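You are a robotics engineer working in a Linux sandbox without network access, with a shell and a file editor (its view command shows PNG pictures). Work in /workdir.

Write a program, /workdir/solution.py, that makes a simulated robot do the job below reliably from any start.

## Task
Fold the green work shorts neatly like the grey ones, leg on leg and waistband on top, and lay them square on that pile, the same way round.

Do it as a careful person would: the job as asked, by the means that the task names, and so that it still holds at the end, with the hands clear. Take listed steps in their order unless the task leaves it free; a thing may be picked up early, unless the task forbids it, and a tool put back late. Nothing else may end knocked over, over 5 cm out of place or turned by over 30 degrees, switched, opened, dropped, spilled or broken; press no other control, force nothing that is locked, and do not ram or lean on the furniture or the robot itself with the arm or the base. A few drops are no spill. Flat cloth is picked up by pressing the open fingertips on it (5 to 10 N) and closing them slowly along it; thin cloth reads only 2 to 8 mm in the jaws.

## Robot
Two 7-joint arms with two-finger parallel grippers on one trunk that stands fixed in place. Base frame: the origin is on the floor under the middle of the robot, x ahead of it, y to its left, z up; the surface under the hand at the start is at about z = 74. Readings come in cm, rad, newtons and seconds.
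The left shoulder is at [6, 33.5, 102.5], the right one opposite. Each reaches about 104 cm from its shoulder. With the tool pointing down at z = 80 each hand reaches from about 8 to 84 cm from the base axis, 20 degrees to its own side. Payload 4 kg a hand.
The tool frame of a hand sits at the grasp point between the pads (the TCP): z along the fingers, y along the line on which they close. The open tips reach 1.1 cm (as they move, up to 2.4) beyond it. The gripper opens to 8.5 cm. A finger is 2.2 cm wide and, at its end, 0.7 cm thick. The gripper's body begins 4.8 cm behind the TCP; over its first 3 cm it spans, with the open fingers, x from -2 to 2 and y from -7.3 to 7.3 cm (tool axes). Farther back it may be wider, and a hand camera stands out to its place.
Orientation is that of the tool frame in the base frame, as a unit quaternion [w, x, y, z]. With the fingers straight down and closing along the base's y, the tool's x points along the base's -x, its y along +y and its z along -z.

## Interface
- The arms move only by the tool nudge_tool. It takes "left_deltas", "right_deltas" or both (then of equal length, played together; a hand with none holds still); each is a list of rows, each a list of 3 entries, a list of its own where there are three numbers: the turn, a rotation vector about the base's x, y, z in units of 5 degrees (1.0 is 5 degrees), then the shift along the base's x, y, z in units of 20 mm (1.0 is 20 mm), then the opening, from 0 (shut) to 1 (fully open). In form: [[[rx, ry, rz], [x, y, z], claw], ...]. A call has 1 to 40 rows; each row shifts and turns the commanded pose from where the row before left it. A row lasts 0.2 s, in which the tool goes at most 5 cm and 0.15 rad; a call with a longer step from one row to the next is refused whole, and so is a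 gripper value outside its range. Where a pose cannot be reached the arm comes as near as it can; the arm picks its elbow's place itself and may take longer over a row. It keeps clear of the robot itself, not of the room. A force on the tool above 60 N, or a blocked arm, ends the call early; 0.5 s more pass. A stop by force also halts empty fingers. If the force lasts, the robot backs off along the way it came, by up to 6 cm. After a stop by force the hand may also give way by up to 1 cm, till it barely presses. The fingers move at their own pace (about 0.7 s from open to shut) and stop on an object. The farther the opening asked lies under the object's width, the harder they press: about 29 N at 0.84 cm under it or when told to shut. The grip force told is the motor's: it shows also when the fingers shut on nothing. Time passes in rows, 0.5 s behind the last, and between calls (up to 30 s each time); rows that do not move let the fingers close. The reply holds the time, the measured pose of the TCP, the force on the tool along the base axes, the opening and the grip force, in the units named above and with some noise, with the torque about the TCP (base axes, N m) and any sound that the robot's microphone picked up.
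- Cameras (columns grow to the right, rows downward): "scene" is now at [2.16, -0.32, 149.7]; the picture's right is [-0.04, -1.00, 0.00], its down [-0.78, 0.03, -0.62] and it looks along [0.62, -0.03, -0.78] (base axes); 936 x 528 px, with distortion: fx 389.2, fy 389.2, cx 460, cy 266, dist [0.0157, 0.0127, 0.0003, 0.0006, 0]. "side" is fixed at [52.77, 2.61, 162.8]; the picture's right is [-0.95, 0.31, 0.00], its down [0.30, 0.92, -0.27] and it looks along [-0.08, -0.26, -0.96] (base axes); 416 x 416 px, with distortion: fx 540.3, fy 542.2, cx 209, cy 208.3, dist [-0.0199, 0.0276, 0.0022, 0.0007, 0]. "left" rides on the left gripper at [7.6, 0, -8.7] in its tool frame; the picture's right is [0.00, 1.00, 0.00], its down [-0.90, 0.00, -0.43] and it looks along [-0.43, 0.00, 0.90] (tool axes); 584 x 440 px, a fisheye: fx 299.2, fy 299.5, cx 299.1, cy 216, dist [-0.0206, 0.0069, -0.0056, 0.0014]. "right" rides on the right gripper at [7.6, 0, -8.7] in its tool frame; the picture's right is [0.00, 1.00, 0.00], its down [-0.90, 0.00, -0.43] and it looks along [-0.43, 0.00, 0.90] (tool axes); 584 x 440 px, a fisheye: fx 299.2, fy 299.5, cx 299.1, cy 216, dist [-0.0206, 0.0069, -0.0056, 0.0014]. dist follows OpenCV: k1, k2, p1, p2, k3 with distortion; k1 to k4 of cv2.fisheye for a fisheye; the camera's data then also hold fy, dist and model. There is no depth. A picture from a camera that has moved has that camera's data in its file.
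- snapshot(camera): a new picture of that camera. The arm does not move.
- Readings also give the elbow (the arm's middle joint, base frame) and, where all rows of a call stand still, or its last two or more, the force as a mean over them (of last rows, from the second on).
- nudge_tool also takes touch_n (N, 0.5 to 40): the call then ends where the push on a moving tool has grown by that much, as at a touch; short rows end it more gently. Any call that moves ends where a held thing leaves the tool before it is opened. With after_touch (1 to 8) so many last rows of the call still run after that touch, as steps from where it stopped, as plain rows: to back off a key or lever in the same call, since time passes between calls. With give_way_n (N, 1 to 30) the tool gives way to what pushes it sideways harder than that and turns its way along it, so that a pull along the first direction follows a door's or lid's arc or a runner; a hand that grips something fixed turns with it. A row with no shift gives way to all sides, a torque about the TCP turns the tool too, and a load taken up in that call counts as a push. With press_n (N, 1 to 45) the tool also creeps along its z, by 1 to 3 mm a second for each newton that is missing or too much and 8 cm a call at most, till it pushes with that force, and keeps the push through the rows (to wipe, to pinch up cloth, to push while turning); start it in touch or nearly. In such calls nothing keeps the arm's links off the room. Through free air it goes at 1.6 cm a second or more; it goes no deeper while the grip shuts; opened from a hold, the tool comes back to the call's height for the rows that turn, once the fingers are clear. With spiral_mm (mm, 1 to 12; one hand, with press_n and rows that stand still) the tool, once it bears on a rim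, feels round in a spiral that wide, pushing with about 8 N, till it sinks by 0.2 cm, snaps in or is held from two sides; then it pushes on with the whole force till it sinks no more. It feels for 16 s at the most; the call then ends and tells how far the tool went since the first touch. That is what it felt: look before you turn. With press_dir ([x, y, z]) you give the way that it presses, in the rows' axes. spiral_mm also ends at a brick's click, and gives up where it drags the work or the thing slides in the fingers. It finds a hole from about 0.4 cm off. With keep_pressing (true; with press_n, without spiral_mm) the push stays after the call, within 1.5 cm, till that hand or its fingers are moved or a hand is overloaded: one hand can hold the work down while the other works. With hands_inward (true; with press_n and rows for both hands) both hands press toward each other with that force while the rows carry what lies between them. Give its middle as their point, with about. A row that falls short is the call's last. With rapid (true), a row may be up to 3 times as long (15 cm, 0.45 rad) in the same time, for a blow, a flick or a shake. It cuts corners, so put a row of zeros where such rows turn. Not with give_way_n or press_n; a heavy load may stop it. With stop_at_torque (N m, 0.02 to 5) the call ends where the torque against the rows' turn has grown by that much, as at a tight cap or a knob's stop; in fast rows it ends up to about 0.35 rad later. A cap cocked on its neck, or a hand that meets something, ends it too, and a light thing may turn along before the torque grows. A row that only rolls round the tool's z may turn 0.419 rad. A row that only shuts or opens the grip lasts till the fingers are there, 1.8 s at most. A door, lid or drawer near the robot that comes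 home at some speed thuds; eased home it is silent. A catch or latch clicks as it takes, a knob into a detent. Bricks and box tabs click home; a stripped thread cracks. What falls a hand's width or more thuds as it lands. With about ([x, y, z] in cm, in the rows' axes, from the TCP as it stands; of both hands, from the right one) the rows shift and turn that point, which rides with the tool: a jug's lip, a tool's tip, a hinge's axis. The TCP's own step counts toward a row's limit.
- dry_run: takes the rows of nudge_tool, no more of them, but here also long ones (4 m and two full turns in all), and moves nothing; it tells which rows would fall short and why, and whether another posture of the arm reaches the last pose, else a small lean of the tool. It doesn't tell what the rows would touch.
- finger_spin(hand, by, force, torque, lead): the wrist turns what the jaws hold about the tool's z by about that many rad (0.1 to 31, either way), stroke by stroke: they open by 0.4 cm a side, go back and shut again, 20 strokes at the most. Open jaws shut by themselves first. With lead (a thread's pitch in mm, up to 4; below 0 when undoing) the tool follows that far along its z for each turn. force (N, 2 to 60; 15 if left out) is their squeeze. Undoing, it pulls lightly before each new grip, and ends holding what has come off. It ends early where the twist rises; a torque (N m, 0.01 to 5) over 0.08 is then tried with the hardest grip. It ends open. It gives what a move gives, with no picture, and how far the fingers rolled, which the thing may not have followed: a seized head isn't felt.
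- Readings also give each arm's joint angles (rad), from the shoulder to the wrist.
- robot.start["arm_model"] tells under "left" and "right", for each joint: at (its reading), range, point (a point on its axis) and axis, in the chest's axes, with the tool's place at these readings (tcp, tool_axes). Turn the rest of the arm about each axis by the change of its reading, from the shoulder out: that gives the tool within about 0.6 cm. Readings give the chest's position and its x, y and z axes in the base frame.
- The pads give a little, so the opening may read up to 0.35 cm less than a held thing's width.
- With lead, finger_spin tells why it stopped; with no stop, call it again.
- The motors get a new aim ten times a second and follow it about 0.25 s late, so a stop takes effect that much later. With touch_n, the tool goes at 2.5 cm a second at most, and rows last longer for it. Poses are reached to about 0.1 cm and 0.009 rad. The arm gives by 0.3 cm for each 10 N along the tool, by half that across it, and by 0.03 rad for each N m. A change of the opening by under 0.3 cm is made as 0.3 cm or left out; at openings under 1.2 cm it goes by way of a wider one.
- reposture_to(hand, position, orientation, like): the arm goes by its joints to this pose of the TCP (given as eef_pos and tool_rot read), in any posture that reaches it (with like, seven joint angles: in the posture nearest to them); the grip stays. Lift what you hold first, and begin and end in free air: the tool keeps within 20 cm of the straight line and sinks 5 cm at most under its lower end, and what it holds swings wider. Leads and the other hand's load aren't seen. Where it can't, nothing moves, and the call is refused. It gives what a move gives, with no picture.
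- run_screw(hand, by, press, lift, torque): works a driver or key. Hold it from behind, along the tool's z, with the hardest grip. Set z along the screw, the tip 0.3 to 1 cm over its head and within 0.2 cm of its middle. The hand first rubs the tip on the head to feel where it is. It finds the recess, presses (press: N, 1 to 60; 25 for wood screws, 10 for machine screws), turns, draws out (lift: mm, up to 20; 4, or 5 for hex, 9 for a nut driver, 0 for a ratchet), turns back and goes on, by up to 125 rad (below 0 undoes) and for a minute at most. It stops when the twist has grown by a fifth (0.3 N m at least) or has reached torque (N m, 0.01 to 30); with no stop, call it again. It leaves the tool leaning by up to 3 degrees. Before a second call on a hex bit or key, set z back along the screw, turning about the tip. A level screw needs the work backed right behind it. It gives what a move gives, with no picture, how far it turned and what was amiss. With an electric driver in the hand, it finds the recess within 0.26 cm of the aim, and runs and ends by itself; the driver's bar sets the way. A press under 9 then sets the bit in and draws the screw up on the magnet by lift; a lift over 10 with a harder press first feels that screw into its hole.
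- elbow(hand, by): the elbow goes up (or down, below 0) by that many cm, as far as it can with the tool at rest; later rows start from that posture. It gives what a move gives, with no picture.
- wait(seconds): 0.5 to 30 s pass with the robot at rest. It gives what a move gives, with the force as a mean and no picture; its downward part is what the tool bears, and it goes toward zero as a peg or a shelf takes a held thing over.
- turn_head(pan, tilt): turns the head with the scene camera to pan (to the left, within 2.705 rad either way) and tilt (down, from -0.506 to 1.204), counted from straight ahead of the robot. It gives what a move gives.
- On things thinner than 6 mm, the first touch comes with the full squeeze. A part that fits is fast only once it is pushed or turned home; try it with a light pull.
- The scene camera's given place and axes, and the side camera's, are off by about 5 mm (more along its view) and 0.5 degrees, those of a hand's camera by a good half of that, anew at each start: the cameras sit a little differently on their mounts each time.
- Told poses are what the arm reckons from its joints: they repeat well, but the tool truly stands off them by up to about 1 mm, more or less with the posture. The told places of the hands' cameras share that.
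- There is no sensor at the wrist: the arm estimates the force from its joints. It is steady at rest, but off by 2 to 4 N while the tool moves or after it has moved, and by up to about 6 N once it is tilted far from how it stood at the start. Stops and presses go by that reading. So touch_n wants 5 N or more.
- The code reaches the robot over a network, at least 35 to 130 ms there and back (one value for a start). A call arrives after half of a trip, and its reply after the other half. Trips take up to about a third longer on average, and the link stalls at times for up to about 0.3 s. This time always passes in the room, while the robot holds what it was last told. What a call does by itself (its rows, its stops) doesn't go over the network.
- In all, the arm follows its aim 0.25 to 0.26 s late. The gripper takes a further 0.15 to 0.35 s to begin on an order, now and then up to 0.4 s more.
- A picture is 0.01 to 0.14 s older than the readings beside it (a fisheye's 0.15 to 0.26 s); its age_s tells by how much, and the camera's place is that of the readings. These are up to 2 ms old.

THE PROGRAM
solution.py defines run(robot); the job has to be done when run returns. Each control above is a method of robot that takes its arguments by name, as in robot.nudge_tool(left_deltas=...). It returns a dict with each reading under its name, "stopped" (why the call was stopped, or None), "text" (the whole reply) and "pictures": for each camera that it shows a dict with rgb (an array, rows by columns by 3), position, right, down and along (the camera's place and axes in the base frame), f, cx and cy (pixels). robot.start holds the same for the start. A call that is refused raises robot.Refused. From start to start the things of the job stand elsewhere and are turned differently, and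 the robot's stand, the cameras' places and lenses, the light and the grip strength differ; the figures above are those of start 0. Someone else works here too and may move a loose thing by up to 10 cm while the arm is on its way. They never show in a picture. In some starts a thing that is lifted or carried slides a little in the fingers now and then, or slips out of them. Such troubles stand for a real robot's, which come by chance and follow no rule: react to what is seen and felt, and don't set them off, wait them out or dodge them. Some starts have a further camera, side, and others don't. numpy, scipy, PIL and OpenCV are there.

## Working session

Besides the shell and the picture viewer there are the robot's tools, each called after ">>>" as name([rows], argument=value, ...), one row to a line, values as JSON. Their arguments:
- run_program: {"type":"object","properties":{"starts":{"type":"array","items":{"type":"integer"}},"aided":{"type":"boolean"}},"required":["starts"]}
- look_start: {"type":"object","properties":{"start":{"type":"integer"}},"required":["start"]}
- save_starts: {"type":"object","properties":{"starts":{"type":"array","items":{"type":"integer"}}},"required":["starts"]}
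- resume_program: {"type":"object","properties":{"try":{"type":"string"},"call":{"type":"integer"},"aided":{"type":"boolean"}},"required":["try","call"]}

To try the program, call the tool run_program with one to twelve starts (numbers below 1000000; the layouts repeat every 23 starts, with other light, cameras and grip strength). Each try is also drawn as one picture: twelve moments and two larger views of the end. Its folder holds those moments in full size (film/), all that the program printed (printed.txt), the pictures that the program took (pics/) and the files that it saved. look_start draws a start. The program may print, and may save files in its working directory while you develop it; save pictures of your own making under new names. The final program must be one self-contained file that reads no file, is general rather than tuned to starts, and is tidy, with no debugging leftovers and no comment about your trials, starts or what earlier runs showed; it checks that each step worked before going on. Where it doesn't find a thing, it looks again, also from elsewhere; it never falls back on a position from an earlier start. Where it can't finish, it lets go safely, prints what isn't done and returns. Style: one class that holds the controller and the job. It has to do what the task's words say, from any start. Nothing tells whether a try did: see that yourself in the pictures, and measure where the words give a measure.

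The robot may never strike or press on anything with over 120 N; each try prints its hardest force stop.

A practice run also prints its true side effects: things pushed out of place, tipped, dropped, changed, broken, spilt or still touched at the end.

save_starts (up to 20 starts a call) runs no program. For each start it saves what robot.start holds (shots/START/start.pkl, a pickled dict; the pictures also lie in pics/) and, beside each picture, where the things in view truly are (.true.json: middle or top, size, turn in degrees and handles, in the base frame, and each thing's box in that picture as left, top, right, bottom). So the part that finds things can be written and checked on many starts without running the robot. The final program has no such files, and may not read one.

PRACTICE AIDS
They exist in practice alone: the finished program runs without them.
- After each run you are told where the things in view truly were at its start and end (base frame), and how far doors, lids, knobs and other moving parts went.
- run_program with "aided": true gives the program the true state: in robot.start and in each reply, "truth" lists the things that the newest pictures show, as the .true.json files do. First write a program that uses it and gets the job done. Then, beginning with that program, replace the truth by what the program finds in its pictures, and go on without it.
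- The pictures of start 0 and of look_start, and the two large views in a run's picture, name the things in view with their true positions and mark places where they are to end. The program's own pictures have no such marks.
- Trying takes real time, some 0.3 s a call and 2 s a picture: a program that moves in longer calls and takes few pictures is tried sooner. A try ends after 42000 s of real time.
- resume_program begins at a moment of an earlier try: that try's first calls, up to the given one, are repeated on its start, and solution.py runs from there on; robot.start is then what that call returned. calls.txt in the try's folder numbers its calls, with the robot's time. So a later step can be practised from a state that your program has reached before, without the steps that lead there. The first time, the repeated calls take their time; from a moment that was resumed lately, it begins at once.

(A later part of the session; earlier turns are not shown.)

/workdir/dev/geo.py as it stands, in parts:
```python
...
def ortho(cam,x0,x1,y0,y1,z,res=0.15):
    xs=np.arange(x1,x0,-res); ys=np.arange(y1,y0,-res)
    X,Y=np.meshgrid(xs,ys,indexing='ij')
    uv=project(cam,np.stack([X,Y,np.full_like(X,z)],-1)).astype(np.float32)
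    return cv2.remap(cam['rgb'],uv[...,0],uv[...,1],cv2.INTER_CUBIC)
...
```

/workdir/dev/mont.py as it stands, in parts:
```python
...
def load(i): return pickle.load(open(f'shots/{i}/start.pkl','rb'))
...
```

```bash
cd /workdir; for s in 0 1 3 7; do echo "#### $s"; cat runs/033_start$s/log.txt | cut -c1-220; done
```

```text
#### 0
== survey at call 0 t=0
  1 t=6/4  l [23.9, 48.0, 110.4] F[3, -1, 1] g8.52 r [22.0, -44.0, 110.4] F[1, -1, 0] g8.52  
  2 t=7/5   
  3 snap p01 scene [[53.9, -9.7, 74.1], [57.1, -21.0, 74.1], [68.1, -19.9, 74.4], [67.2, -4.8, 74.3]] 86.1
== take_corner at call 3 t=7
  4 t=11/10  l [44.7, 35.6, 102.5] F[-3, 0, -1] g8.52 r [44.8, -53.4, 102.5] F[0, 0, -2] g8.52  
  5 t=12/11   
  6 snap p02 scene [[53.9, -9.7, 74.1], [57.1, -21.0, 74.1], [68.1, -19.9, 74.4], [67.2, -4.8, 74.3]] 86.1
  7 t=15/14  l [55.8, -8.8, 101.1] F[-2, 3, -1] g8.52  
  8 snap p03 left [[53.9, -9.7, 74.1], [57.1, -21.0, 74.1], [68.1, -19.9, 74.4], [67.2, -4.8, 74.3]] 86.1
  9 t=17/16  l [66.1, -4.6, 90.8] F[-2, 0, 0] g5.04  
  10 snap p04 left [[53.9, -9.7, 74.1], [57.1, -21.0, 74.1], [68.1, -19.9, 74.4], [67.2, -4.8, 74.3]] 86.1
  11 t=18/18  l [65.9, -4.5, 82.0] F[-1, 2, 1] g5.04  
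  12 t=20/23  l [65.8, -4.5, 76.8] F[-2, 2, 5] g5.04  
  13 t=21/32 P l [65.8, -4.6, 76.7] F[-3, 2, 6] g5.04  
  14 t=23/52 P l [65.9, -4.8, 77.0] F[-1, 1, 8] g0.45  
== take_lowest at call 14 t=23
  15 t=28/100  l [61.2, -10.1, 143.4] F[-4, 4, -2] g0.36  
  16 t=32/122  l [58.4, 17.7, 110.4] F[-2, 1, -3] g0.36  
  17 snap p05 scene [[62.5, 10.5, 74.1], [55.9, 6.8, 74.2], [65.2, 20.7, 97.6], [59.3, 20.5, 105.9]] 109.6
  18 t=36/158  r [57.6, 3.4, 90.7] F[0, -2, -1] g5.04  
  19 snap p06 right [[62.5, 10.5, 74.1], [55.9, 6.8, 74.2], [65.1, 21.5, 97.9], [58.9, 20.7, 106.2]] 109.6
  20 t=37/169  r [54.2, 5.7, 81.9] F[1, -1, 0] g5.04  
  21 t=38/176  r [54.2, 5.7, 76.9] F[1, -2, 1] g5.04  
  22 t=39/185 P r [54.2, 5.7, 76.3] F[2, -2, 4] g5.04  
  23 t=42/208 P r [54.3, 5.8, 76.5] F[0, -2, 8] g0.36  
== stretch at call 23 t=42
  24 t=43/216  l [58.4, 17.7, 114.5] F[-3, 1, -1] g0.36 r [54.2, 5.7, 80.1] F[0, 0, 2] g0.36  
  25 t=46/241  l [67.4, 9.0, 131.9] F[-2, 2, -2] g0.33 r [67.2, -23.8, 131.8] F[-2, 2, -1] g0.36  
  26 t=50/263  l [67.3, 14.2, 131.8] F[-1, -1, -3] g0.33 r [67.4, -28.8, 131.7] F[0, 6, -1] g0.36 stopped in row 2 (left hand): the force on the tool changed by as much as was asked; the commanded pose now lies on the ro
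   # span 42.5
== lay_flat at call 26 t=50
  27 t=52/280  l [92.5, 13.7, 134.7] F[-4, -1, -3] g0.33 r [92.5, -28.3, 134.8] F[0, 4, -1] g0.36  
  28 t=57/318  l [44.9, 13.3, 77.9] F[1, 0, 2] g0.33 r [44.7, -28.3, 77.8] F[0, 2, 0] g0.36  
  29 t=59/335  l [44.8, 13.4, 77.7] F[-2, 1, 2] g5.01 r [44.8, -28.3, 77.7] F[-1, 0, -1] g5.01  
  30 t=63/345  l [44.9, 35.4, 102.4] F[0, -1, -2] g5.01 r [44.8, -53.6, 102.4] F[0, -2, 0] g5.01  
  31 snap p07 scene [[80.4, 10.1, 74.1], [49.3, -29.5, 76.3], [58.3, 10.2, 79.0], [46.6, 16.0, 74.3]] 79.2
  32 t=67/350  l [57.8, 1.6, 85.8] F[-2, 2, -2] g8.49 r [57.8, -21.6, 85.8] F[0, -1, -1] g8.52  
  33 t=71/371  l [38.8, 1.4, 81.5] F[-2, 4, 0] g8.49 r [38.8, -21.4, 81.6] F[0, -1, -1] g8.52  
  34 t=74/380  l [44.8, 35.5, 102.4] F[-1, 2, 0] g8.49 r [44.8, -53.4, 102.4] F[0, -1, 0] g8.52  
  35 snap p08 scene [[73.3, 9.9, 75.0], [37.2, -32.1, 69.1], [40.0, 9.6, 79.1], [34.2, 17.4, 74.4]] 79.6
END
#### 1
== survey at call 0 t=0
  1 t=6/4  l [24.1, 48.1, 110.4] F[2, -1, -1] g8.52 r [21.8, -44.0, 110.4] F[2, 0, 0] g8.52  
  2 t=7/5   
  3 snap p01 scene [[53.4, -18.3, 74.1], [53.3, -30.0, 74.1], [64.1, -32.0, 74.4], [67.5, -17.2, 74.3]] 86.1
== take_corner at call 3 t=7
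  4 t=11/10  l [45.0, 28.2, 102.4] F[0, 0, -1] g8.52 r [32.6, -60.0, 102.4] F[0, 0, 0] g8.52  
  5 t=12/11   
  6 snap p02 scene [[53.4, -18.3, 74.1], [53.3, -30.0, 74.1], [64.1, -32.0, 74.4], [67.5, -17.2, 74.3]] 86.1
  7 t=16/15  l [53.4, -16.6, 100.9] F[1, 0, -1] g8.52  
  8 snap p03 left [[53.4, -18.3, 74.1], [53.3, -30.0, 74.1], [64.1, -32.0, 74.4], [67.5, -17.2, 74.3]] 86.1
  9 t=19/18  l [61.8, -17.4, 90.3] F[-1, 0, 0] g5.03  
  10 snap p04 left [[53.4, -18.3, 74.1], [53.3, -30.0, 74.1], [64.1, -32.0, 74.4], [67.5, -17.2, 74.3]] 86.1
  11 t=20/20  l [65.5, -16.6, 82.1] F[0, 2, -2] g5.03  
  12 t=22/25  l [65.6, -16.6, 77.1] F[0, 1, 3] g5.03  
  13 t=23/36 P l [65.6, -16.7, 77.0] F[-1, 2, 5] g5.03  
  14 t=26/62 P l [65.6, -17.0, 77.2] F[2, 0, 7] g0.41  
== take_lowest at call 14 t=26
  15 t=30/100  l [54.7, -19.0, 143.3] F[-1, 3, -2] g0.32  
  16 t=34/122  l [56.0, 8.5, 110.3] F[0, 1, -1] g0.32  
  17 snap p05 scene [[53.1, 2.2, 74.2], [55.6, -4.3, 74.1], [63.4, 13.8, 96.9], [56.5, 10.8, 105.5]] 108.9
  18 t=39/155  r [51.6, -6.5, 90.8] F[0, -2, 2] g5.03  
  19 snap p06 right [[53.1, 2.2, 74.2], [55.6, -4.3, 74.1], [63.1, 14.2, 97.0], [56.5, 10.8, 105.6]] 108.9
!! FAIL the cloth is not where it was
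  20 snap p07 scene [[53.1, 2.2, 74.2], [55.6, -4.3, 74.1], [63.0, 14.3, 97.1], [56.5, 10.8, 105.6]] 108.9
END
#### 3
== survey at call 0 t=0
  1 t=6/4  l [23.9, 48.0, 110.4] F[1, -1, 1] g8.51 r [22.0, -43.9, 110.2] F[-1, 2, 0] g8.51  
  2 t=7/5   
  3 snap p01 scene [[53.4, -0.6, 74.1], [54.8, -12.3, 74.1], [65.8, -12.9, 74.4], [67.3, 2.1, 74.3]] 86.1
== take_corner at call 3 t=7
  4 t=11/10  l [48.6, 40.4, 102.4] F[-1, -1, -1] g8.51 r [37.9, -48.0, 102.4] F[1, 0, 0] g8.51  
  5 t=12/11   
  6 snap p02 scene [[53.4, -0.6, 74.1], [54.8, -12.3, 74.1], [65.8, -12.9, 74.4], [67.3, 2.1, 74.3]] 86.1
  7 t=16/14  l [55.9, -1.2, 101.3] F[2, 0, 1] g8.51  
  8 snap p03 left [[53.4, -0.6, 74.1], [54.8, -12.3, 74.1], [65.8, -12.9, 74.4], [67.3, 2.1, 74.3]] 86.1
  9 t=19/17  l [66.8, 2.6, 90.8] F[-1, -1, 1] g5.05  
  10 snap p04 left [[53.4, -0.6, 74.1], [54.8, -12.3, 74.1], [65.8, -12.9, 74.4], [67.3, 2.1, 74.3]] 86.1
  11 t=20/19  l [66.2, 2.5, 81.9] F[1, -2, 2] g5.05  
  12 t=21/24  l [66.2, 2.6, 76.8] F[2, -1, 2] g5.05  
  13 t=22/33 P l [66.2, 2.6, 76.6] F[2, 0, 4] g5.05  
  14 t=25/61 P l [66.2, 2.3, 77.0] F[0, -2, 8] g0.3  
== take_lowest at call 14 t=25
  15 t=30/98  l [59.1, -6.9, 143.7] F[1, 0, 2] g0.27  
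  16 t=33/119  l [60.0, 20.8, 110.4] F[2, -1, 0] g0.27  
  17 snap p05 scene [[57.9, 13.5, 74.1], [65.6, 9.2, 74.1], [68.4, 23.5, 98.0], [61.5, 23.8, 106.4]] 108.8
  18 t=38/146  r [56.9, 7.2, 90.7] F[1, 2, -1] g5.05  
  19 snap p06 right [[57.9, 13.6, 74.1], [65.6, 9.2, 74.1], [68.3, 23.4, 97.9], [61.5, 23.8, 106.4]] 108.8
  20 t=39/157  r [55.6, 10.3, 82.0] F[1, 0, 0] g5.05  
  21 t=40/166  r [55.6, 10.4, 77.1] F[-1, 1, 6] g5.09  
  22 t=41/175 P r [55.8, 10.3, 77.0] F[0, 0, 7] g5.09  
  23 t=43/198 P r [55.9, 10.3, 77.5] F[1, -2, 8] g0.76  
== stretch at call 23 t=43
  24 t=44/206  l [60.1, 20.9, 114.1] F[1, -1, -6] g0.27 r [55.6, 10.3, 81.0] F[0, 2, 2] g0.61  
  25 t=48/233  l [67.8, 11.1, 132.0] F[0, -2, 2] g0.27 r [64.0, -21.5, 131.8] F[1, 0, -1] g0.61  
  26 t=50/252  l [68.0, 13.6, 132.1] F[-1, -4, 4] g0.27 r [63.5, -24.0, 131.8] F[2, 5, -2] g0.61 stopped in row 2 (right hand): the force on the tool changed by as much as was asked; the commanded pose now lies on the ro
   # span 37.1
!! FAIL the hands do not hold two corners
  27 snap p07 scene [[64.7, -22.9, 106.4], [67.7, -24.5, 118.5], [75.6, 13.8, 118.6], [69.3, 15.2, 127.6]] 132.0
END
#### 7
== survey at call 0 t=0
  1 t=6/4  l [23.8, 47.9, 110.5] F[-1, 1, 2] g8.51 r [22.0, -44.1, 110.4] F[0, 1, -1] g8.51  
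  2 t=7/5   
  3 snap p01 scene [[58.6, 0.1, 74.1], [58.0, -11.6, 74.1], [68.7, -14.1, 74.4], [72.8, 0.4, 74.3]] 86.1
== take_corner at call 3 t=7
  4 t=10/10  l [44.8, 38.9, 102.4] F[-2, 1, 0] g8.51 r [44.7, -50.2, 102.4] F[0, -1, 0] g8.51  
  5 t=12/11   
  6 snap p02 scene [[58.6, 0.1, 74.1], [58.0, -11.6, 74.1], [68.7, -14.1, 74.4], [72.8, 0.4, 74.3]] 86.1
  7 t=14/14  l [60.5, -1.0, 101.1] F[0, -1, 2] g8.51  
  8 snap p03 left [[58.6, 0.1, 74.1], [58.0, -11.6, 74.1], [68.7, -14.1, 74.4], [72.8, 0.4, 74.3]] 86.1
  9 t=17/17  l [71.1, 1.1, 90.9] F[-2, 0, 1] g5.05  
  10 snap p04 left [[58.6, 0.1, 74.1], [58.0, -11.6, 74.1], [68.7, -14.1, 74.4], [72.8, 0.4, 74.3]] 86.1
  11 t=19/22  l [70.4, -2.8, 81.9] F[1, -1, 0] g5.05  
  12 t=20/29  l [70.5, -2.8, 77.3] F[-1, 2, 5] g5.05  
  13 t=21/39 P l [70.5, -2.8, 77.1] F[0, 0, 5] g5.08  
  14 t=26/97 P l [70.6, -2.8, 77.2] F[0, 2, 7] g0.36  
== take_lowest at call 14 t=26
  15 t=32/135  l [60.9, -7.0, 143.7] F[1, -3, -2] g0.26  
  16 t=35/156  l [58.3, 20.9, 110.4] F[0, 0, 2] g0.26  
  17 snap p05 scene [[49.5, 4.9, 74.2], [55.4, 5.1, 74.2], [61.4, 16.2, 98.2], [69.5, 20.8, 80.6]] 109.1
  18 t=40/185  r [46.6, 5.7, 90.8] F[0, -1, 0] g5.05  
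  19 snap p06 right [[49.5, 4.9, 74.2], [55.4, 5.1, 74.2], [61.4, 16.2, 98.1], [69.5, 20.7, 80.5]] 109.0
  20 t=40/192  r [45.0, 4.9, 81.8] F[-2, -1, 0] g5.05  
  21 t=42/199  r [44.8, 5.0, 76.8] F[0, 0, 1] g5.05  
  22 t=43/206 P r [44.8, 5.1, 76.4] F[1, -2, 4] g5.05  
  23 t=45/223 P r [45.0, 5.1, 76.7] F[1, -3, 7] g0.4  
== stretch at call 23 t=45
  24 t=46/229  l [58.3, 20.9, 114.3] F[-1, -1, 0] g0.26 r [44.8, 5.0, 80.2] F[1, 0, -2] g0.4  
  25 t=49/253  l [67.3, 12.2, 131.9] F[1, -3, -1] g0.26 r [67.3, -20.5, 131.9] F[-2, 0, -3] g0.4  
  26 t=55/293  l [67.3, 23.5, 132.0] F[0, 0, 2] g0.07 r [67.3, -31.6, 131.8] F[0, -2, -3] g0.4 stopped in row 4 (right hand): the force on the tool changed by as much as was asked; the commanded pose now lies on the row'
   # span 54.9
== take_apex at call 26 t=55
  27 t=60/334  l [46.7, 16.8, 85.3] F[0, 0, 0] g0.07 r [46.7, -34.9, 85.6] F[1, -1, -1] g0.4  
  28 t=62/346  r [46.7, -34.9, 85.5] F[-1, 0, -2] g5.05  
  29 snap p07 scene [[49.2, -36.1, 78.3], [69.1, -25.7, 74.1], [59.0, -22.7, 74.1], [82.7, -37.6, 76.0]] 84.7
  30 t=66/355  r [83.1, -32.7, 90.4] F[-3, 0, -2] g5.54  
  31 snap p08 right [[49.2, -36.1, 78.2], [69.1, -25.7, 74.1], [59.0, -22.7, 74.1], [82.7, -37.6, 76.0]] 84.7
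!! FAIL the cloth is not where it was
  32 snap p09 scene [[49.2, -36.1, 78.2], [69.1, -25.7, 74.1], [59.0, -22.7, 74.1], [82.7, -37.6, 76.0]] 84.7
END
```

View /workdir/runs/033_start0/film.png

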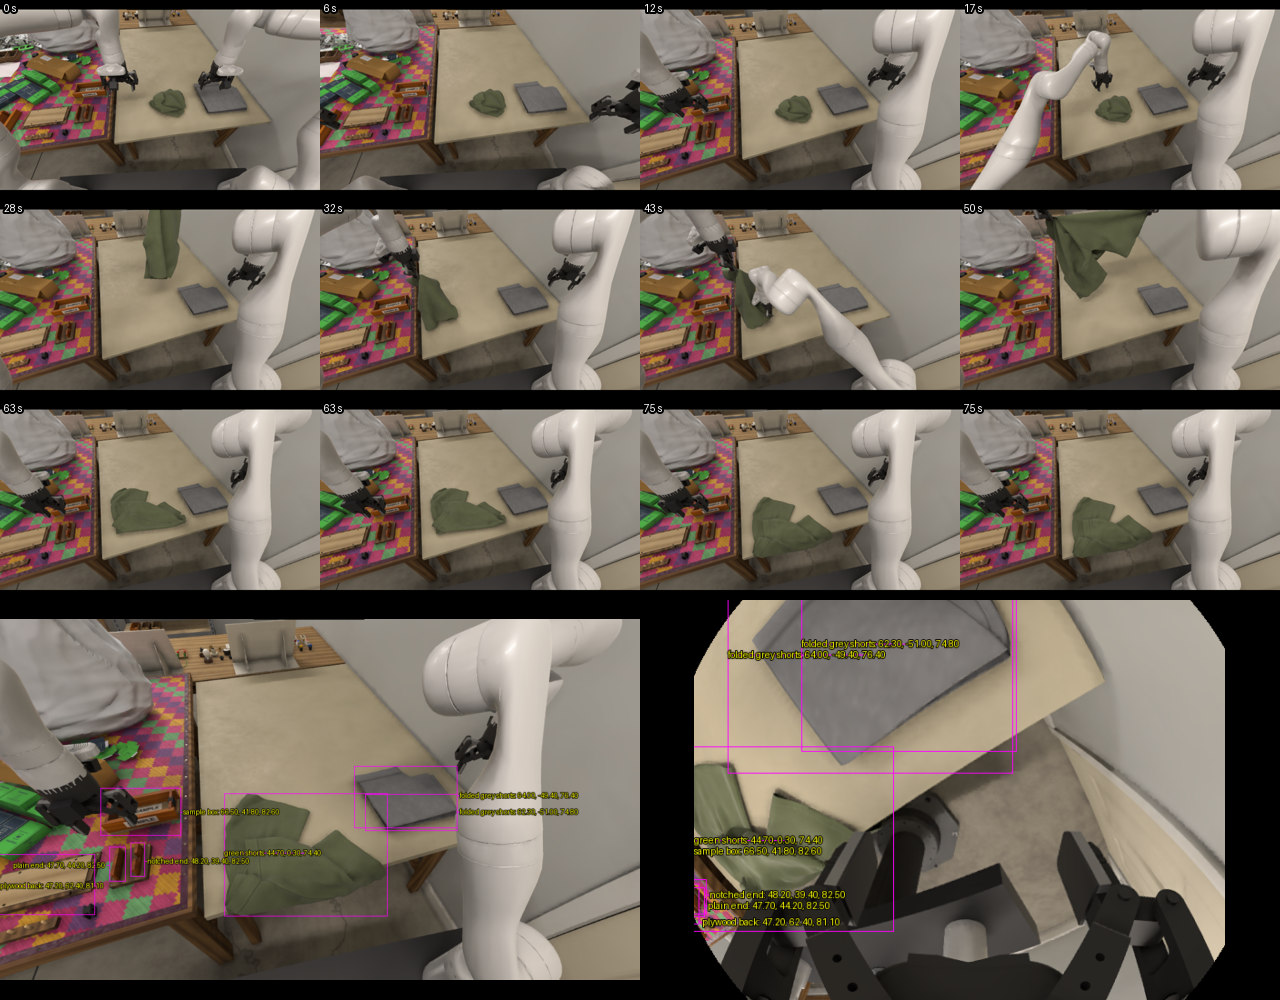

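```bash
cd /workdir; ls runs/033_start0/film; grep -n "touch_n" dev/e*.py dev/lib.py | head -20; python dev/top.py 4 0.2 25 95 -35 35 r:runs/033_start0/p05* r:runs/033_start0/p06* r:runs/033_start1/p05* r:runs/033_start1/p06* r:runs/033_start3/p05* r:runs/033_start3/p06* r:runs/033_start3/p07* r:runs/033_start7/p05* r:runs/033_start7/p06* r:runs/033_start7/p07* r:runs/033_start7/p08* r:runs/033_start7/p04*
```

```text
00_0s.png
01_6s.png
02_12s.png
03_17s.png
04_28s.png
05_32s.png
06_43s.png
07_50s.png
08_63s.png
09_63s.png
10_75s.png
11_75s.png
dev/e5.py:21:        c.move('t',n=4,touch_n=5,right=([70,-22,74.5],None,None)); P(op,c.st['text'][:0])
dev/e9.py:12:    both(c,'taut',[W(58,131,26,5.6)],hs,touch_n=7)
```

View /workdir/out/a.png

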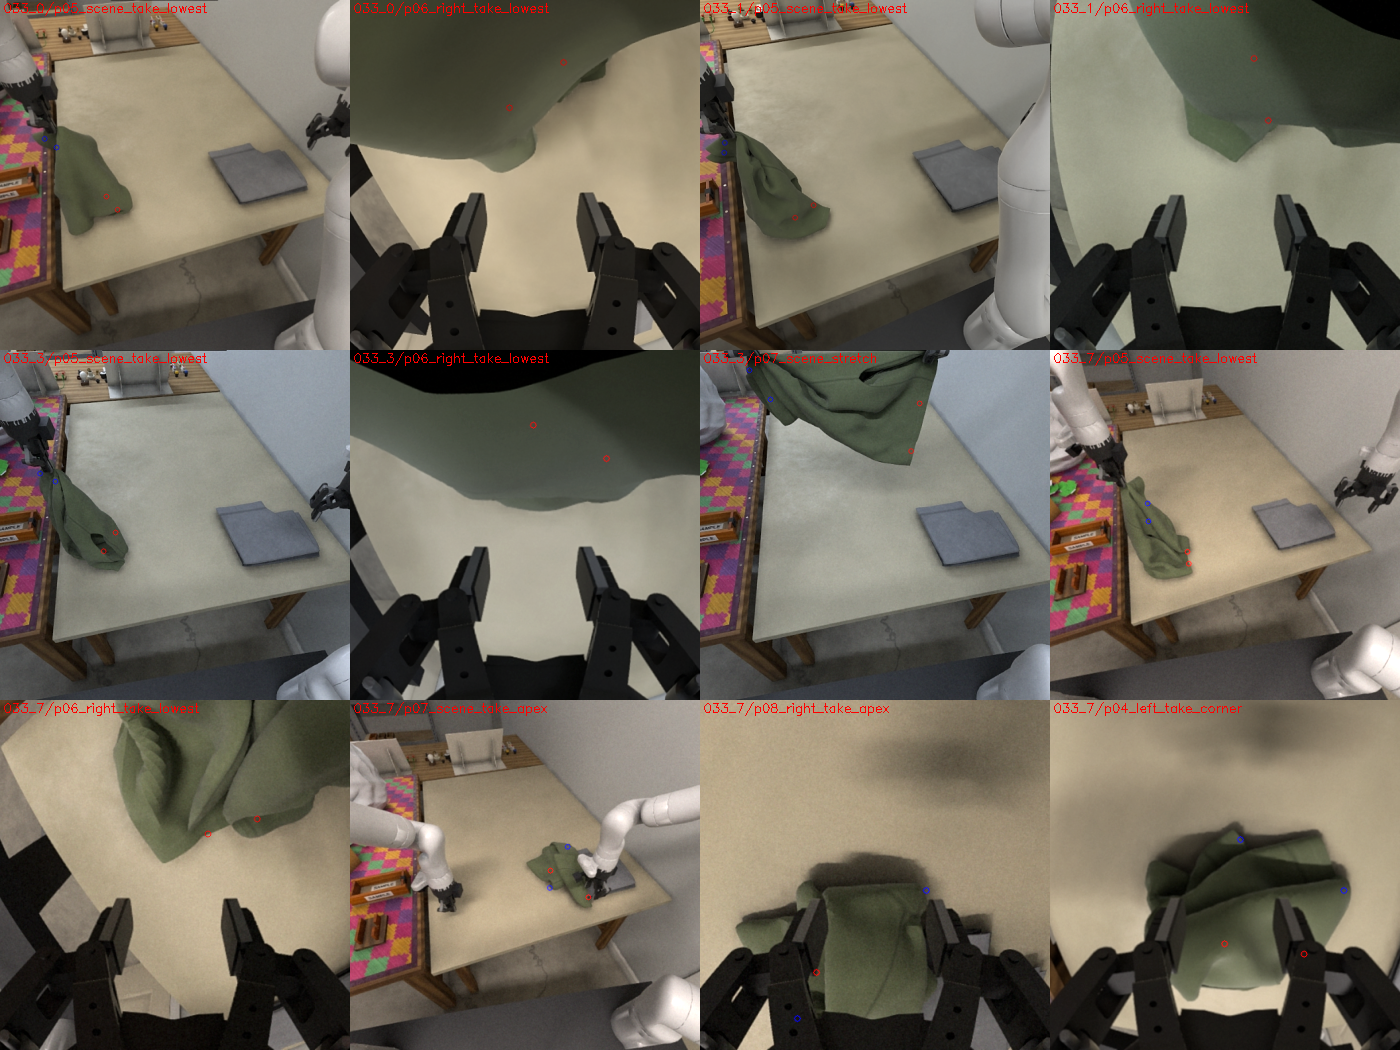

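```bash
cd /workdir; cat dev/lib.py | head -120; for f in e6 e7 e8 e9; do echo "#### $f"; cat dev/$f.py; done
```

```text
import numpy as np, cv2, time, pickle, json
from scipy.spatial.transform import Rotation as Rot
FLIP=Rot.from_quat([1,0,0,0])
SH={'left':np.array([6,33.5,102.5]),'right':np.array([6,-33.5,102.5])}
OT={'left':'right','right':'left'}
def U(a): return np.array([np.cos(np.radians(a)),np.sin(np.radians(a))])
def ang(v): return float(np.degrees(np.arctan2(v[1],v[0])))
def pose(p,head=0,tilt=0,tdir=None):
    """x y z heading leanx leany"""
    return np.array([*p,head,*(tilt*U(head if tdir is None else tdir))],float)
def rot_of(v):
    return Rot.from_rotvec(np.radians([v[5],-v[4],0]))*Rot.from_euler('z',v[3],degrees=True)*FLIP
def ext(gap): return np.sqrt(5.72**2-(gap/2-.55)**2)-3.28
_LOG=open('log.txt','a')
def P(*a): print(*a,file=_LOG,flush=True)
class C:
    def __init__(s,robot):
        s.r=robot; s.st=robot.start; s.n=0; s.t0=time.time()
        s.claw={h:(0.0 if s.st[h+'_grip_force']>5 else min(1,s.st[h+'_finger_gap']/8.5)) for h in SH}
    def pos(s,h): return np.array(s.st[h+'_eef_pos'],float)
    def rot(s,h): q=s.st[h+'_tool_rot']; return Rot.from_quat([*q[1:],q[0]])
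    def cur(s,h):
        R=s.rot(h); z=R.apply([0,0,1]); t=np.degrees(np.arccos(np.clip(-z[2],-1,1))); l=t*U(ang(z))
        x=(Rot.from_rotvec(np.radians([l[1],-l[0],0])).inv()*R).apply([1,0,0]); a=ang(x)
        j=s.st[h+'_joint angles']; est=np.degrees(j[6]+j[4]*np.cos(j[5])*(abs(j[5])<1))*(-1 if h=='left' else 1)+ang(s.pos(h)-SH[h])
        a+=360*np.round((est-a)/360)
        return np.array([*s.pos(h),a,*l])
    def log(s,tag):
        st=s.st; w=[l[:170] for l in st['text'].split('\n') if 'reach' in l or 'sound' in l or 'heard' in l or 'left the' in l]
        P(f"[{tag}] t={st['clock']} real={time.time()-s.t0:.0f}",*[f"| {h[0]} {np.round(s.pos(h),1).tolist()} F{st[h+'_wrist_force']} gap {st[h+'_finger_gap']}" for h in SH],(st['stopped'] or '')[:70],*w)
        if any('reach' in l for l in w) and 'shut' not in tag: raise RuntimeError('short')
    def truth(s,st=None):
        for t in (st or s.st).get('truth',[]) or []:
            if t['name']=='green shorts': return t
    def oc(s): return np.array(s.truth()['own_corners'])
    def nudge(s,tag='',**k):
        s.st=s.r.nudge_tool(**k); s.log(tag); return s.st
    def go(s,tag='',extra=0,step=4.5,rstep=0.14,claw={},**k):
        g={h:k.pop(h) for h in SH if h in k}
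        g={h:np.atleast_2d(v) for h,v in g.items()}
        cur={h:s.cur(h) for h in g}; V={h:[cur[h]] for h in g}
        for i in range(len(next(iter(g.values())))):
            st=step[i] if np.ndim(step) else step
            n=1
            for h in g:
                d=g[h][i]-V[h][-1]
                n=max(n,int(np.ceil(max(np.linalg.norm(d[:3])/st,np.radians(np.hypot(abs(d[3])+.45*np.linalg.norm(d[4:]),np.linalg.norm(d[4:])))/rstep)-1e-6)))
            for h in g: V[h]+=list(np.linspace(V[h][-1],g[h][i],n+1)[1:])
        rows={}
        for h in g:
            s.claw[h]=float(claw.get(h,s.claw[h])); R=[rot_of(v) for v in V[h]]
            rows[h]=[[(np.degrees((R[i+1]*R[i].inv()).as_rotvec())/5).tolist(),((V[h][i+1]-V[h][i])[:3]/2).tolist(),s.claw[h]] for i in range(len(R)-1)]+[[[0,0,0],[0,0,0],s.claw[h]]]*extra
        for i in range(0,len(rows[h]),40):
            s.nudge(tag,**{a+'_deltas':b[i:i+40] for a,b in rows.items()},**k)
            if s.st['stopped']: break
    def grip(s,tag,**k):
        g={h:k.pop(h) for h in SH if h in k}; s.claw.update(g)
        s.nudge(tag,**{h+'_deltas':[[[0,0,0],[0,0,0],float(v)]] for h,v in g.items()},**k)
    def snap(s,cam,tag=''):
        r=s.r.snapshot(camera=cam); p=r['pictures'][cam]
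        t=s.truth(r) or {}; s.st=dict(s.st,**{k:v for k,v in r.items() if k not in('text','stopped')}); s.n+=1
        P('snap',s.n,cam,tag,{k:v for k,v in t.items() if k not in('name','corners')})
        pickle.dump(dict(p,truth=t,st={k:v for k,v in r.items() if k!='pictures'}),open(f'p{s.n:02d}_{cam}_{tag}.pkl','wb'))
        return p
    def head(s,p):
        d=np.array(p)-[0,0,149.]
        s.st=s.r.turn_head(pan=float(np.arctan2(d[1],d[0])),tilt=float(np.clip(np.arctan2(-d[2],np.hypot(d[0],d[1])),-.5,1.2)))
    def pinch(s,op=.6,z0=74.3,hover=88,press=7,**k):
        """hand=(xy, heading, tilt)"""
        def at(z): 
            return {h:pose([*(np.array(xy)[:2]-2.3*np.sin(np.radians(t))*U(hd)),z+(2.3*np.cos(np.radians(t))+1.1*np.sin(np.radians(t)))],hd,t) for h,(xy,hd,t) in k.items()}
        a,b=at(hover),at(z0+.6)
        s.go('down',claw={h:op for h in k},step=[4.5,4],**{h:[a[h],b[h]] for h in k})
        s.nudge('press',press_n=press,**{h+'_deltas':[[[0,0,0],[0,0,0],op]]*3 for h in k})
        s.grip('shut',press_n=press,**{h:0 for h in k})
    def shift(s,h,d):
        v=s.cur(h); v[:3]+=d; return v
KEYS={44.25:0,45.1:1,52.82:2,45.28:3,44.96:4,45.14:5,44.31:6,44.99:7,44.91:8,51.1:9,43.67:10,51.32:11}
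def variant(robot): return KEYS[robot.start['left_eef_pos'][0]]
PARK={'left':pose([40,42,108],0),'right':pose([42,-50,108],0)}
def auto(h,p,head,lim=70.5,least=0,tdir=None):
    """pose with the least lean away from the shoulder that is in reach"""
    p=np.array(p,float); az=ang(p-SH[h]) if tdir is None else tdir
    for t in sorted(np.arange(-30,100,1.),key=lambda t:abs(t-least)):
        a=np.array([*(np.sin(np.radians(t))*U(az)),-np.cos(np.radians(t))]); w=p-30.95*a; d=w-SH[h]; r=np.linalg.norm(d)
        if r>lim or r<26: continue
        b=np.arccos(np.clip((r*r+31.4**2-42**2)/(2*r*31.4),-1,1))
        bend=np.arccos(np.clip(a@d/r,-1,1))
        if bend-b<1.45: break
    return pose(p,head,t,az)
def azim(h,p): return ang(np.array(p)[:2]-SH[h][:2])
def both(c,tag,L,heads,lim=70.5,least=0,**k):
    """L: list of (left xyz, right xyz)"""
    c.go(tag,**{h:[auto(h,w[i],heads[i],lim,least) for w in L] for i,h in enumerate(SH)},**k)
def pinch1(c,h,xy,head=None,**k):
    v=auto(h,[*xy[:2],77],0); t=np.hypot(*v[4:])
    if t>0 or head is None: head=azim(h,xy)
    c.pinch(**{h:(xy,head,t)},**k)
def PF(X,Y,z,c0=(50.1,-50.3),yaw=7.): return [*(np.array(c0)+X*U(yaw)+Y*U(yaw+90)),z]
def one(c,h,tag,L,**k):
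    """L: (xyz, heading)"""
    c.go(tag,**{h:[auto(h,p,hd) for p,hd in L]},**k)
def final(c,tag='end'):
    c.go('look',right=auto('right',PF(-3,0,104),0,least=15)); c.snap('right',tag)
    c.go('away',right=pose([30,-55,112],0)); c.head(PF(0,10,77)); c.snap('scene',tag)
def cycle(name,n):
    import os
    f='/workdir/dev/cnt_'+name; k=int(open(f).read()) if os.path.exists(f) else 0
    open(f,'w').write(str(k+1)); return k%n
def edge_pose(q,inward,tilt,gap,head,clear=.8,z0=74.2):
    n=U(inward); s,co=np.sin(np.radians(tilt)),np.cos(np.radians(tilt))
    p=np.array(q)-clear*n+n*(gap/2*co-ext(gap)*s)
    return pose([*p,z0+ext(gap)*co+(gap/2+.7)*s],head,tilt,inward)
def edge_pinch(c,h,q,inward,tilt,head,gap=8.4,press=9,**k):
    v=edge_pose(q,inward,tilt,gap,head,**k); u=v.copy(); u[2]+=10
    c.go('pre',claw={h:gap/8.5},step=[4.5,4],**{h:[u,v]})
    c.nudge('press',press_n=press,**{h+'_deltas':[[[0,0,0],[0,0,0],gap/8.5]]*4}); c.snap(h,'open')
    c.grip('shut',press_n=press,**{h:0}); c.snap(h,'held')
def straddle(c,press=7,inside=2.4,**k):
    """hand=(tip xy, inward bisector deg, heading)"""
#### e6
def finish(c,away=(0,0,8)):
    c.grip('open',left=.5,right=.5)
    c.go('away',**{h:[c.shift(h,away),PARK[h]] for h in SH})
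    c.head([50,0,74]); c.snap('scene','end')
def hang(c,h,z=142,xy=(48,-2)):
    sg=1 if h=='left' else -1
    v=c.shift(h,[0,0,15]); o=OT[h]
    c.go('hang',extra=2,**{h:[v,pose([*xy,z],-sg*35,70)],o:[c.cur(o),PARK[o]]})
def tail(c,h,i=None):
    """lay the lowest part on the table toward the other hand, pinch it"""
    sg=1 if h=='left' else -1; o=OT[h]
    oc=c.oc(); i=int(np.argmin(oc[:,2])) if i is None else i
    L=c.pos(h)[2]-oc[i,2]; v=c.cur(h)
    a=v.copy(); a[:3]=[48,-2-sg*14,74+L-2]; b=v.copy(); b[:3]=[48,-2+sg*22,74+L-32]; b[4:]*=.7; b[3]=-sg*45
    c.go('tail',**{h:[a,b]}); c.head([48,-2,85]); c.snap('scene','tail')
    p=c.oc()[i]; d=c.pos(h)[:2]-p[:2]; d/=np.linalg.norm(d)
    c.pinch(**{o:(p[:2]+1.5*d,0,0)}); return i
def run(robot):
    c=C(robot); v=variant(robot); P('variant',v)
    oc=c.oc(); g=np.array(c.truth()['centre'])
    c.go('turn',left=pose(c.pos('left'),20),right=pose(c.pos('right'),-20))
    y0=-1
    if v<3:
        c.pinch(left=(oc[3],-90,0),z0=74.8)
        hang(c,'left'); c.head([48,-2,110]); c.st=robot.wait(seconds=1); c.snap('scene','hang')
        p=c.oc()[2]; hd=float(np.clip(ang(np.array([48,-2])-p[:2]),-10,100)); a=rot_of(pose(p,hd,55)).apply([0,0,1])
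        c.go('pre',right=pose(p-10*a+[0,0,1],hd,55),claw={'right':.9}); c.snap('right'); p=c.oc()[2]
        c.go('in',right=pose(p+1.0*a+[0,0,.7],hd,55),step=3); c.grip('shut',right=0)
        W=lambda x,z,t:dict(left=pose([x,y0+17,z],-70,t,-15),right=pose([x,y0-17,z],70,t,15))
        def run_(tag,L,**k): c.go(tag,**{h:[W(*w)[h] for w in L] for h in SH},**k)
        run_('level',[(55,128,50)],extra=2); c.snap('scene','level')
        if v==0: run_('lay',[(78,124,55),(76,118,55),(55,97,35),(40,85,15),(30,78.5,0)])
        if v==1: run_('lay',[(32,126,45),(32,112,30),(50,90,20),(72,79,20)])
        if v==2:
            run_('back',[(40,124,50)],extra=2)
            run_('fling',[(50,125,50),(65,125,55),(79,123,60),(74,112,55),(63,101,45),(52,91,30),(42,84,15),(30,78.5,0)],step=[15]*6+[8,5],rstep=.44,rapid=True)
        finish(c)
    else:
        if v==3:
            c.go('top',left=[pose([*g[:2],95],0),pose([*g[:2],82],0)],claw={'left':.8}); c.grip('shut',left=0); h='left'
            hang(c,h,z=130); c.snap('scene','hang'); tail(c,h)
            c.grip('open',left=.6); c.go('off',left=PARK['left']); h='right'
        if v==4:
            p=oc[1][:2]; d=g[:2]-p; c.pinch(right=(p+1*d/np.linalg.norm(d),0,0)); h='right'
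        if v==5:
            c.pinch(left=(oc[3],-90,0),z0=74.8); h='left'
        hang(c,h); c.head([48,-2,110]); c.snap('scene','hang'); tail(c,h,{3:None,4:0,5:1}[v])
        w=26 if v<5 else 30
        W=lambda x,z,t:dict(left=pose([x,y0+w,z],-45,t,0),right=pose([x,y0-w,z],45,t,0))
        def run_(tag,L,**k): c.go(tag,**{h:[W(*w)[h] for w in L] for h in SH},**k)
        run_('level',[(58,130,55)],extra=3); c.head([58,0,105]); c.snap('scene','level')
        run_('lay',[(78,124,55),(76,118,55),(55,97,35),(42,86,10),(33,82,0)])
        finish(c)
#### e7
def run(robot):
    c=C(robot); c.snap('scene'); oc=c.oc()
    A,B=oc[3][:2],oc[2][:2]
    c.pinch(op=.5,left=(A+[1.2,-1.5],-90,0),right=(B+[1.2,1.5],90,0))
    c.snap('left'); c.snap('right')
    w=np.linalg.norm(c.pos('left')-c.pos('right'))/2+.5; y0=-4
    W=lambda x,z,t,dz=0,dy=0:dict(left=pose([x,y0+w*np.cos(np.arcsin(dz/w))+dy,z+dz],-80,t,-15),right=pose([x,y0-w*np.cos(np.arcsin(dz/w))+dy,z-dz],80,t,15))
    def run_(tag,L,**k): c.go(tag,**{h:[W(*w)[h] for w in L] for h in SH},**k)
    run_('lift',[(38,92,10),(60,130,50)],extra=2); c.head([60,-4,105]); c.snap('scene','level')
    run_('shake',[(60,136,50),(60,126,50),(60,136,50),(60,126,50),(60,132,50)],extra=4,step=10,rapid=True); c.snap('scene','shake')
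    run_('tilt',[(60,134,50,8)],extra=2); c.snap('scene','tilt')
    run_('tilt',[(60,130,50,0)],extra=2); c.snap('scene','back')
    run_('lay',[(78,125,55),(76,118,55),(55,97,35),(40,85,15),(30,77.5,0)])
    c.grip('open',left=.5,right=.5)
    c.go('away',**{h:[c.shift(h,[0,0,8]),PARK[h]] for h in SH})
    c.head([50,0,74]); c.snap('scene','end')
#### e8
def run(robot):
    c=C(robot)
    c.go('look',right=pose([62,-18,98],0,10)); c.snap('right')
    z=74.6+ext(6.0)
    c.go('down',claw={'right':.7,'left':.7},right=[pose([69,-13,86],90),pose([69,-13,z],90)],left=[pose([68,12,86],-90),pose([68,12,z],-90)],step=[4.5,3])
    c.snap('right')
    c.go('sweep',right=pose([70,-24,z],90),left=pose([68,19,z],-90),step=2)
    c.snap('right')
    c.go('sweep',right=pose([71,-36,z],90),left=pose([68,19,z+4],-90),step=2)
    c.snap('right')
    c.go('away',**{h:[c.shift(h,[0,0,8]),PARK[h]] for h in SH})
    c.head([50,0,74]); c.snap('scene','end')
#### e9
def run(robot):
    c=C(robot); c.snap('scene'); 
    c.grip('open',right=.55)
    c.go('up',right=c.shift('right',[0,0,8]))
    p=c.oc()[0][:2]
    c.go('look',right=auto('right',[p[0]-3,p[1]-2,90],azim('right',p))); c.snap('right','apex')
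    pinch1(c,'right',p+[.5,0],op=.55); c.snap('right','held')
    y=-3
    def W(x,z,w=23,dz=5,dx=0): return ([x+dx,y+w,z-dz],[x-dx,y-w,z+dz])
    hs=(-30,45)
    both(c,'lift',[([40,22,100],[58,-10,105]),W(58,131,19)],hs)
    both(c,'taut',[W(58,131,26,5.6)],hs,touch_n=7)
    d=np.linalg.norm(c.pos('left')-c.pos('right')); P('taut',d)
    w=np.sqrt((d-1)**2-100)/2
    both(c,'ease',[W(72,130,w)],hs,extra=2); c.head([65,-3,105]); c.snap('scene','hang'); c.snap('side','hang')
    both(c,'lay',[W(76,126,w),W(72,118,w),W(50,100,w,4,1),W(32,92,w,3,3)],hs)
    c.head([50,0,74]); c.snap('scene','half'); c.snap('left','half'); c.snap('right','half'); c.snap('side','half')
```

View /workdir/runs/033_start0/film/07_50s.png

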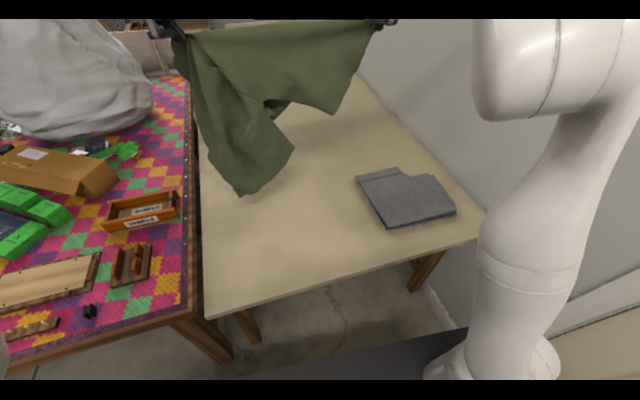

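```bash
cd /workdir; ls runs | tr '\n' ' '; grep -l "tail" runs/*/log.txt | head; for f in $(grep -l "tail" runs/*/log.txt | head -4); do echo $f; grep -E "snap|shut|taut" $f | cut -c1-330; done
```

```text
002_start1 004_start0 005_start11 005_start13 005_start4 006_start11 007_start11 008_start11 010_start103 010_start11 010_start126 010_start34 010_start57 010_start80 011_start11 012_start11 013_start126 014_start126 015_start126 016_start126 017_start126 018_start126 019_start126 020_start126 021_start126 022_start126 023_start126 024_start126 025_start126 026_start126 027_start126 028_start126 029_start126 030_start126 031_start0 031_start1 031_start10 031_start11 031_start2 031_start3 031_start4 031_start5 031_start6 031_start7 031_start8 031_start9 032_start12 032_start13 032_start14 032_start15 032_start16 032_start17 032_start18 032_start19 032_start20 032_start21 032_start22 032_start28 033_start0 033_start1 033_start3 033_start7 runs/010_start103/log.txt
runs/010_start126/log.txt
runs/010_start80/log.txt
runs/010_start103/log.txt
[shut] t=12.2 real=67 | l [44.9, 9.7, 106.3] F[-0.3, 0.2, -0.5] gap 8.53 | r [41.8, -12.2, 77.0] F[0.0, 0.7, 7.0] gap 0.64 
snap 1 scene hang {'centre': [50.0, -0.1, 111.1], 'top_z': 143.9, 'own_corners': [[57.5, -1.3, 84.1], [51.5, -1.4, 138.6], [58.1, 1.5, 104.6], [42.7, -4.0, 87.1]], 'lies_open': 0.11, 'neck': [45.1, 9.2, 97.6]}
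snap 2 scene tail {'centre': [51.0, -3.7, 80.1], 'top_z': 101.1, 'own_corners': [[59.5, 14.2, 74.2], [50.9, -23.1, 95.4], [53.0, 5.7, 80.0], [44.0, 6.2, 74.2]], 'lies_open': 0.27, 'neck': [37.3, 5.8, 74.9]}
[shut] t=30.6 real=274 | l [59.1, 12.6, 76.8] F[-1.5, -1.8, 7.7] gap 0.24 | r [48.0, -23.9, 99.5] F[0.1, -0.5, -3.3] gap 0.6 
snap 3 scene level {'centre': [58.8, -1.7, 114.5], 'top_z': 131.5, 'own_corners': [[59.4, 25.7, 127.3], [61.2, -26.0, 125.8], [54.2, -13.1, 93.7], [59.5, 6.4, 92.7]], 'lies_open': 0.18, 'neck': [62.7, -0.2, 96.2]}
snap 4 scene end {'centre': [42.5, -0.7, 75.3], 'top_z': 79.7, 'own_corners': [[34.2, 24.9, 76.8], [42.7, -18.0, 74.5], [51.4, -17.5, 74.3], [64.3, 10.5, 75.6]], 'lies_open': 0.52, 'neck': [60.4, -5.3, 75.5]}
runs/010_start126/log.txt
[shut] t=12.9 real=51 | l [53.1, 1.6, 77.1] F[-0.7, 0.6, 5.9] gap 0.2 | r [45.2, -30.1, 107.9] F[-0.1, 0.9, 0.6] gap 8.51 
snap 1 scene hang {'centre': [49.9, -3.6, 106.2], 'top_z': 140.3, 'own_corners': [[55.9, 2.9, 93.2], [50.7, -12.8, 74.2], [56.9, -10.4, 105.2], [50.3, -3.3, 138.6]], 'lies_open': 0.12, 'neck': [57.4, -4.5, 120.1]}
snap 2 scene tail {'centre': [48.9, 4.8, 81.1], 'top_z': 107.6, 'own_corners': [[48.5, 8.0, 74.1], [47.5, -25.6, 74.2], [59.7, 15.4, 74.4], [49.9, 19.3, 105.9]], 'lies_open': 0.31, 'neck': [55.2, 20.5, 86.7]}
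[shut] t=31.2 real=186 | l [48.0, 20.0, 109.6] F[0.3, -0.5, 0.2] gap 0.2 | r [47.7, -23.9, 76.8] F[-1.4, 2.1, 7.5] gap 0.59 
snap 3 scene level {'centre': [60.0, -0.8, 116.7], 'top_z': 131.8, 'own_corners': [[57.5, 5.2, 88.7], [60.1, -30.6, 128.4], [65.4, 2.0, 104.4], [60.9, 29.0, 127.3]], 'lies_open': 0.19, 'neck': [61.7, 14.7, 113.6]}
snap 4 scene end {'centre': [40.7, -0.8, 74.8], 'top_z': 81.8, 'own_corners': [[63.2, 3.8, 74.1], [32.7, -32.3, 74.3], [53.8, 2.4, 77.8], [32.8, 25.0, 81.0]], 'lies_open': 0.56, 'neck': [44.5, 14.6, 74.6]}
runs/010_start80/log.txt
[shut] t=10.4 real=47 | l [44.3, -2.2, 82.0] F[0.5, -1.6, 0.6] gap 0.48 | r [44.9, -30.6, 110.4] F[1.3, -0.3, 1.2] gap 8.53 
snap 1 scene hang {'centre': [51.1, -2.8, 111.3], 'top_z': 133.2, 'own_corners': [[44.5, -3.6, 87.1], [55.0, -9.9, 113.8], [47.9, -9.2, 107.3], [54.1, 4.7, 90.7]], 'lies_open': 0.12, 'neck': [51.9, -9.9, 102.2]}
```

```bash
cd /workdir; python - <<'E'
import cv2,pickle,glob,numpy as np,sys
sys.path.insert(0,'dev')
from geo import *
ims=[]
for s in (0,1,3,7):
    p=pickle.load(open(glob.glob(f'runs/033_start{s}/p04*')[0],'rb')); oc=np.array(p['truth']['own_corners']); c=oc[3]
    im=ortho(p,c[0]-14,c[0]+6,c[1]-14,c[1]+6,74.7,0.05)[:,:,::-1].copy()
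    for k,q in enumerate(oc): cv2.circle(im,(int((c[1]+6-q[1])/.05),int((c[0]+6-q[0])/.05)),5,(0,0,255) if k<2 else (255,0,0),1)
    l=[x for x in open(f'runs/033_start{s}/log.txt') if x.startswith('  14 ')][0]; q=eval(l[l.index('['):l.index(']')+1])
    cv2.circle(im,(int((c[1]+6-q[1])/.05),int((c[0]+6-q[0])/.05)),5,(0,255,255),-1)
    ims.append(np.clip(im*1.5,0,255).astype(np.uint8)[:400,:400])
top=np.hstack(ims)
f=[cv2.imread(sorted(glob.glob(f'runs/033_start{s}/film/*'))[k]) for s,k in ((0,4),(1,7),(3,6),(7,4))]
f=np.hstack([cv2.resize(x[:,120:520],(400,400)) for x in f])
cv2.imwrite('out/a.png',np.vstack([top,f]))
E
ls runs/033_start{1,3,7}/film
```

```text
runs/033_start1/film:
00_0s.png
01_6s.png
02_7s.png
03_12s.png
04_13s.png
05_19s.png
06_25s.png
07_31s.png
08_34s.png
09_39s.png
10_39s.png
11_39s.png

runs/033_start3/film:
00_0s.png
01_6s.png
02_7s.png
03_12s.png
04_19s.png
05_25s.png
06_33s.png
07_39s.png
08_44s.png
09_50s.png
10_50s.png
11_50s.png

runs/033_start7/film:
00_0s.png
01_6s.png
02_12s.png
03_17s.png
04_26s.png
05_32s.png
06_41s.png
07_46s.png
08_55s.png
09_60s.png
10_66s.png
11_66s.png
```

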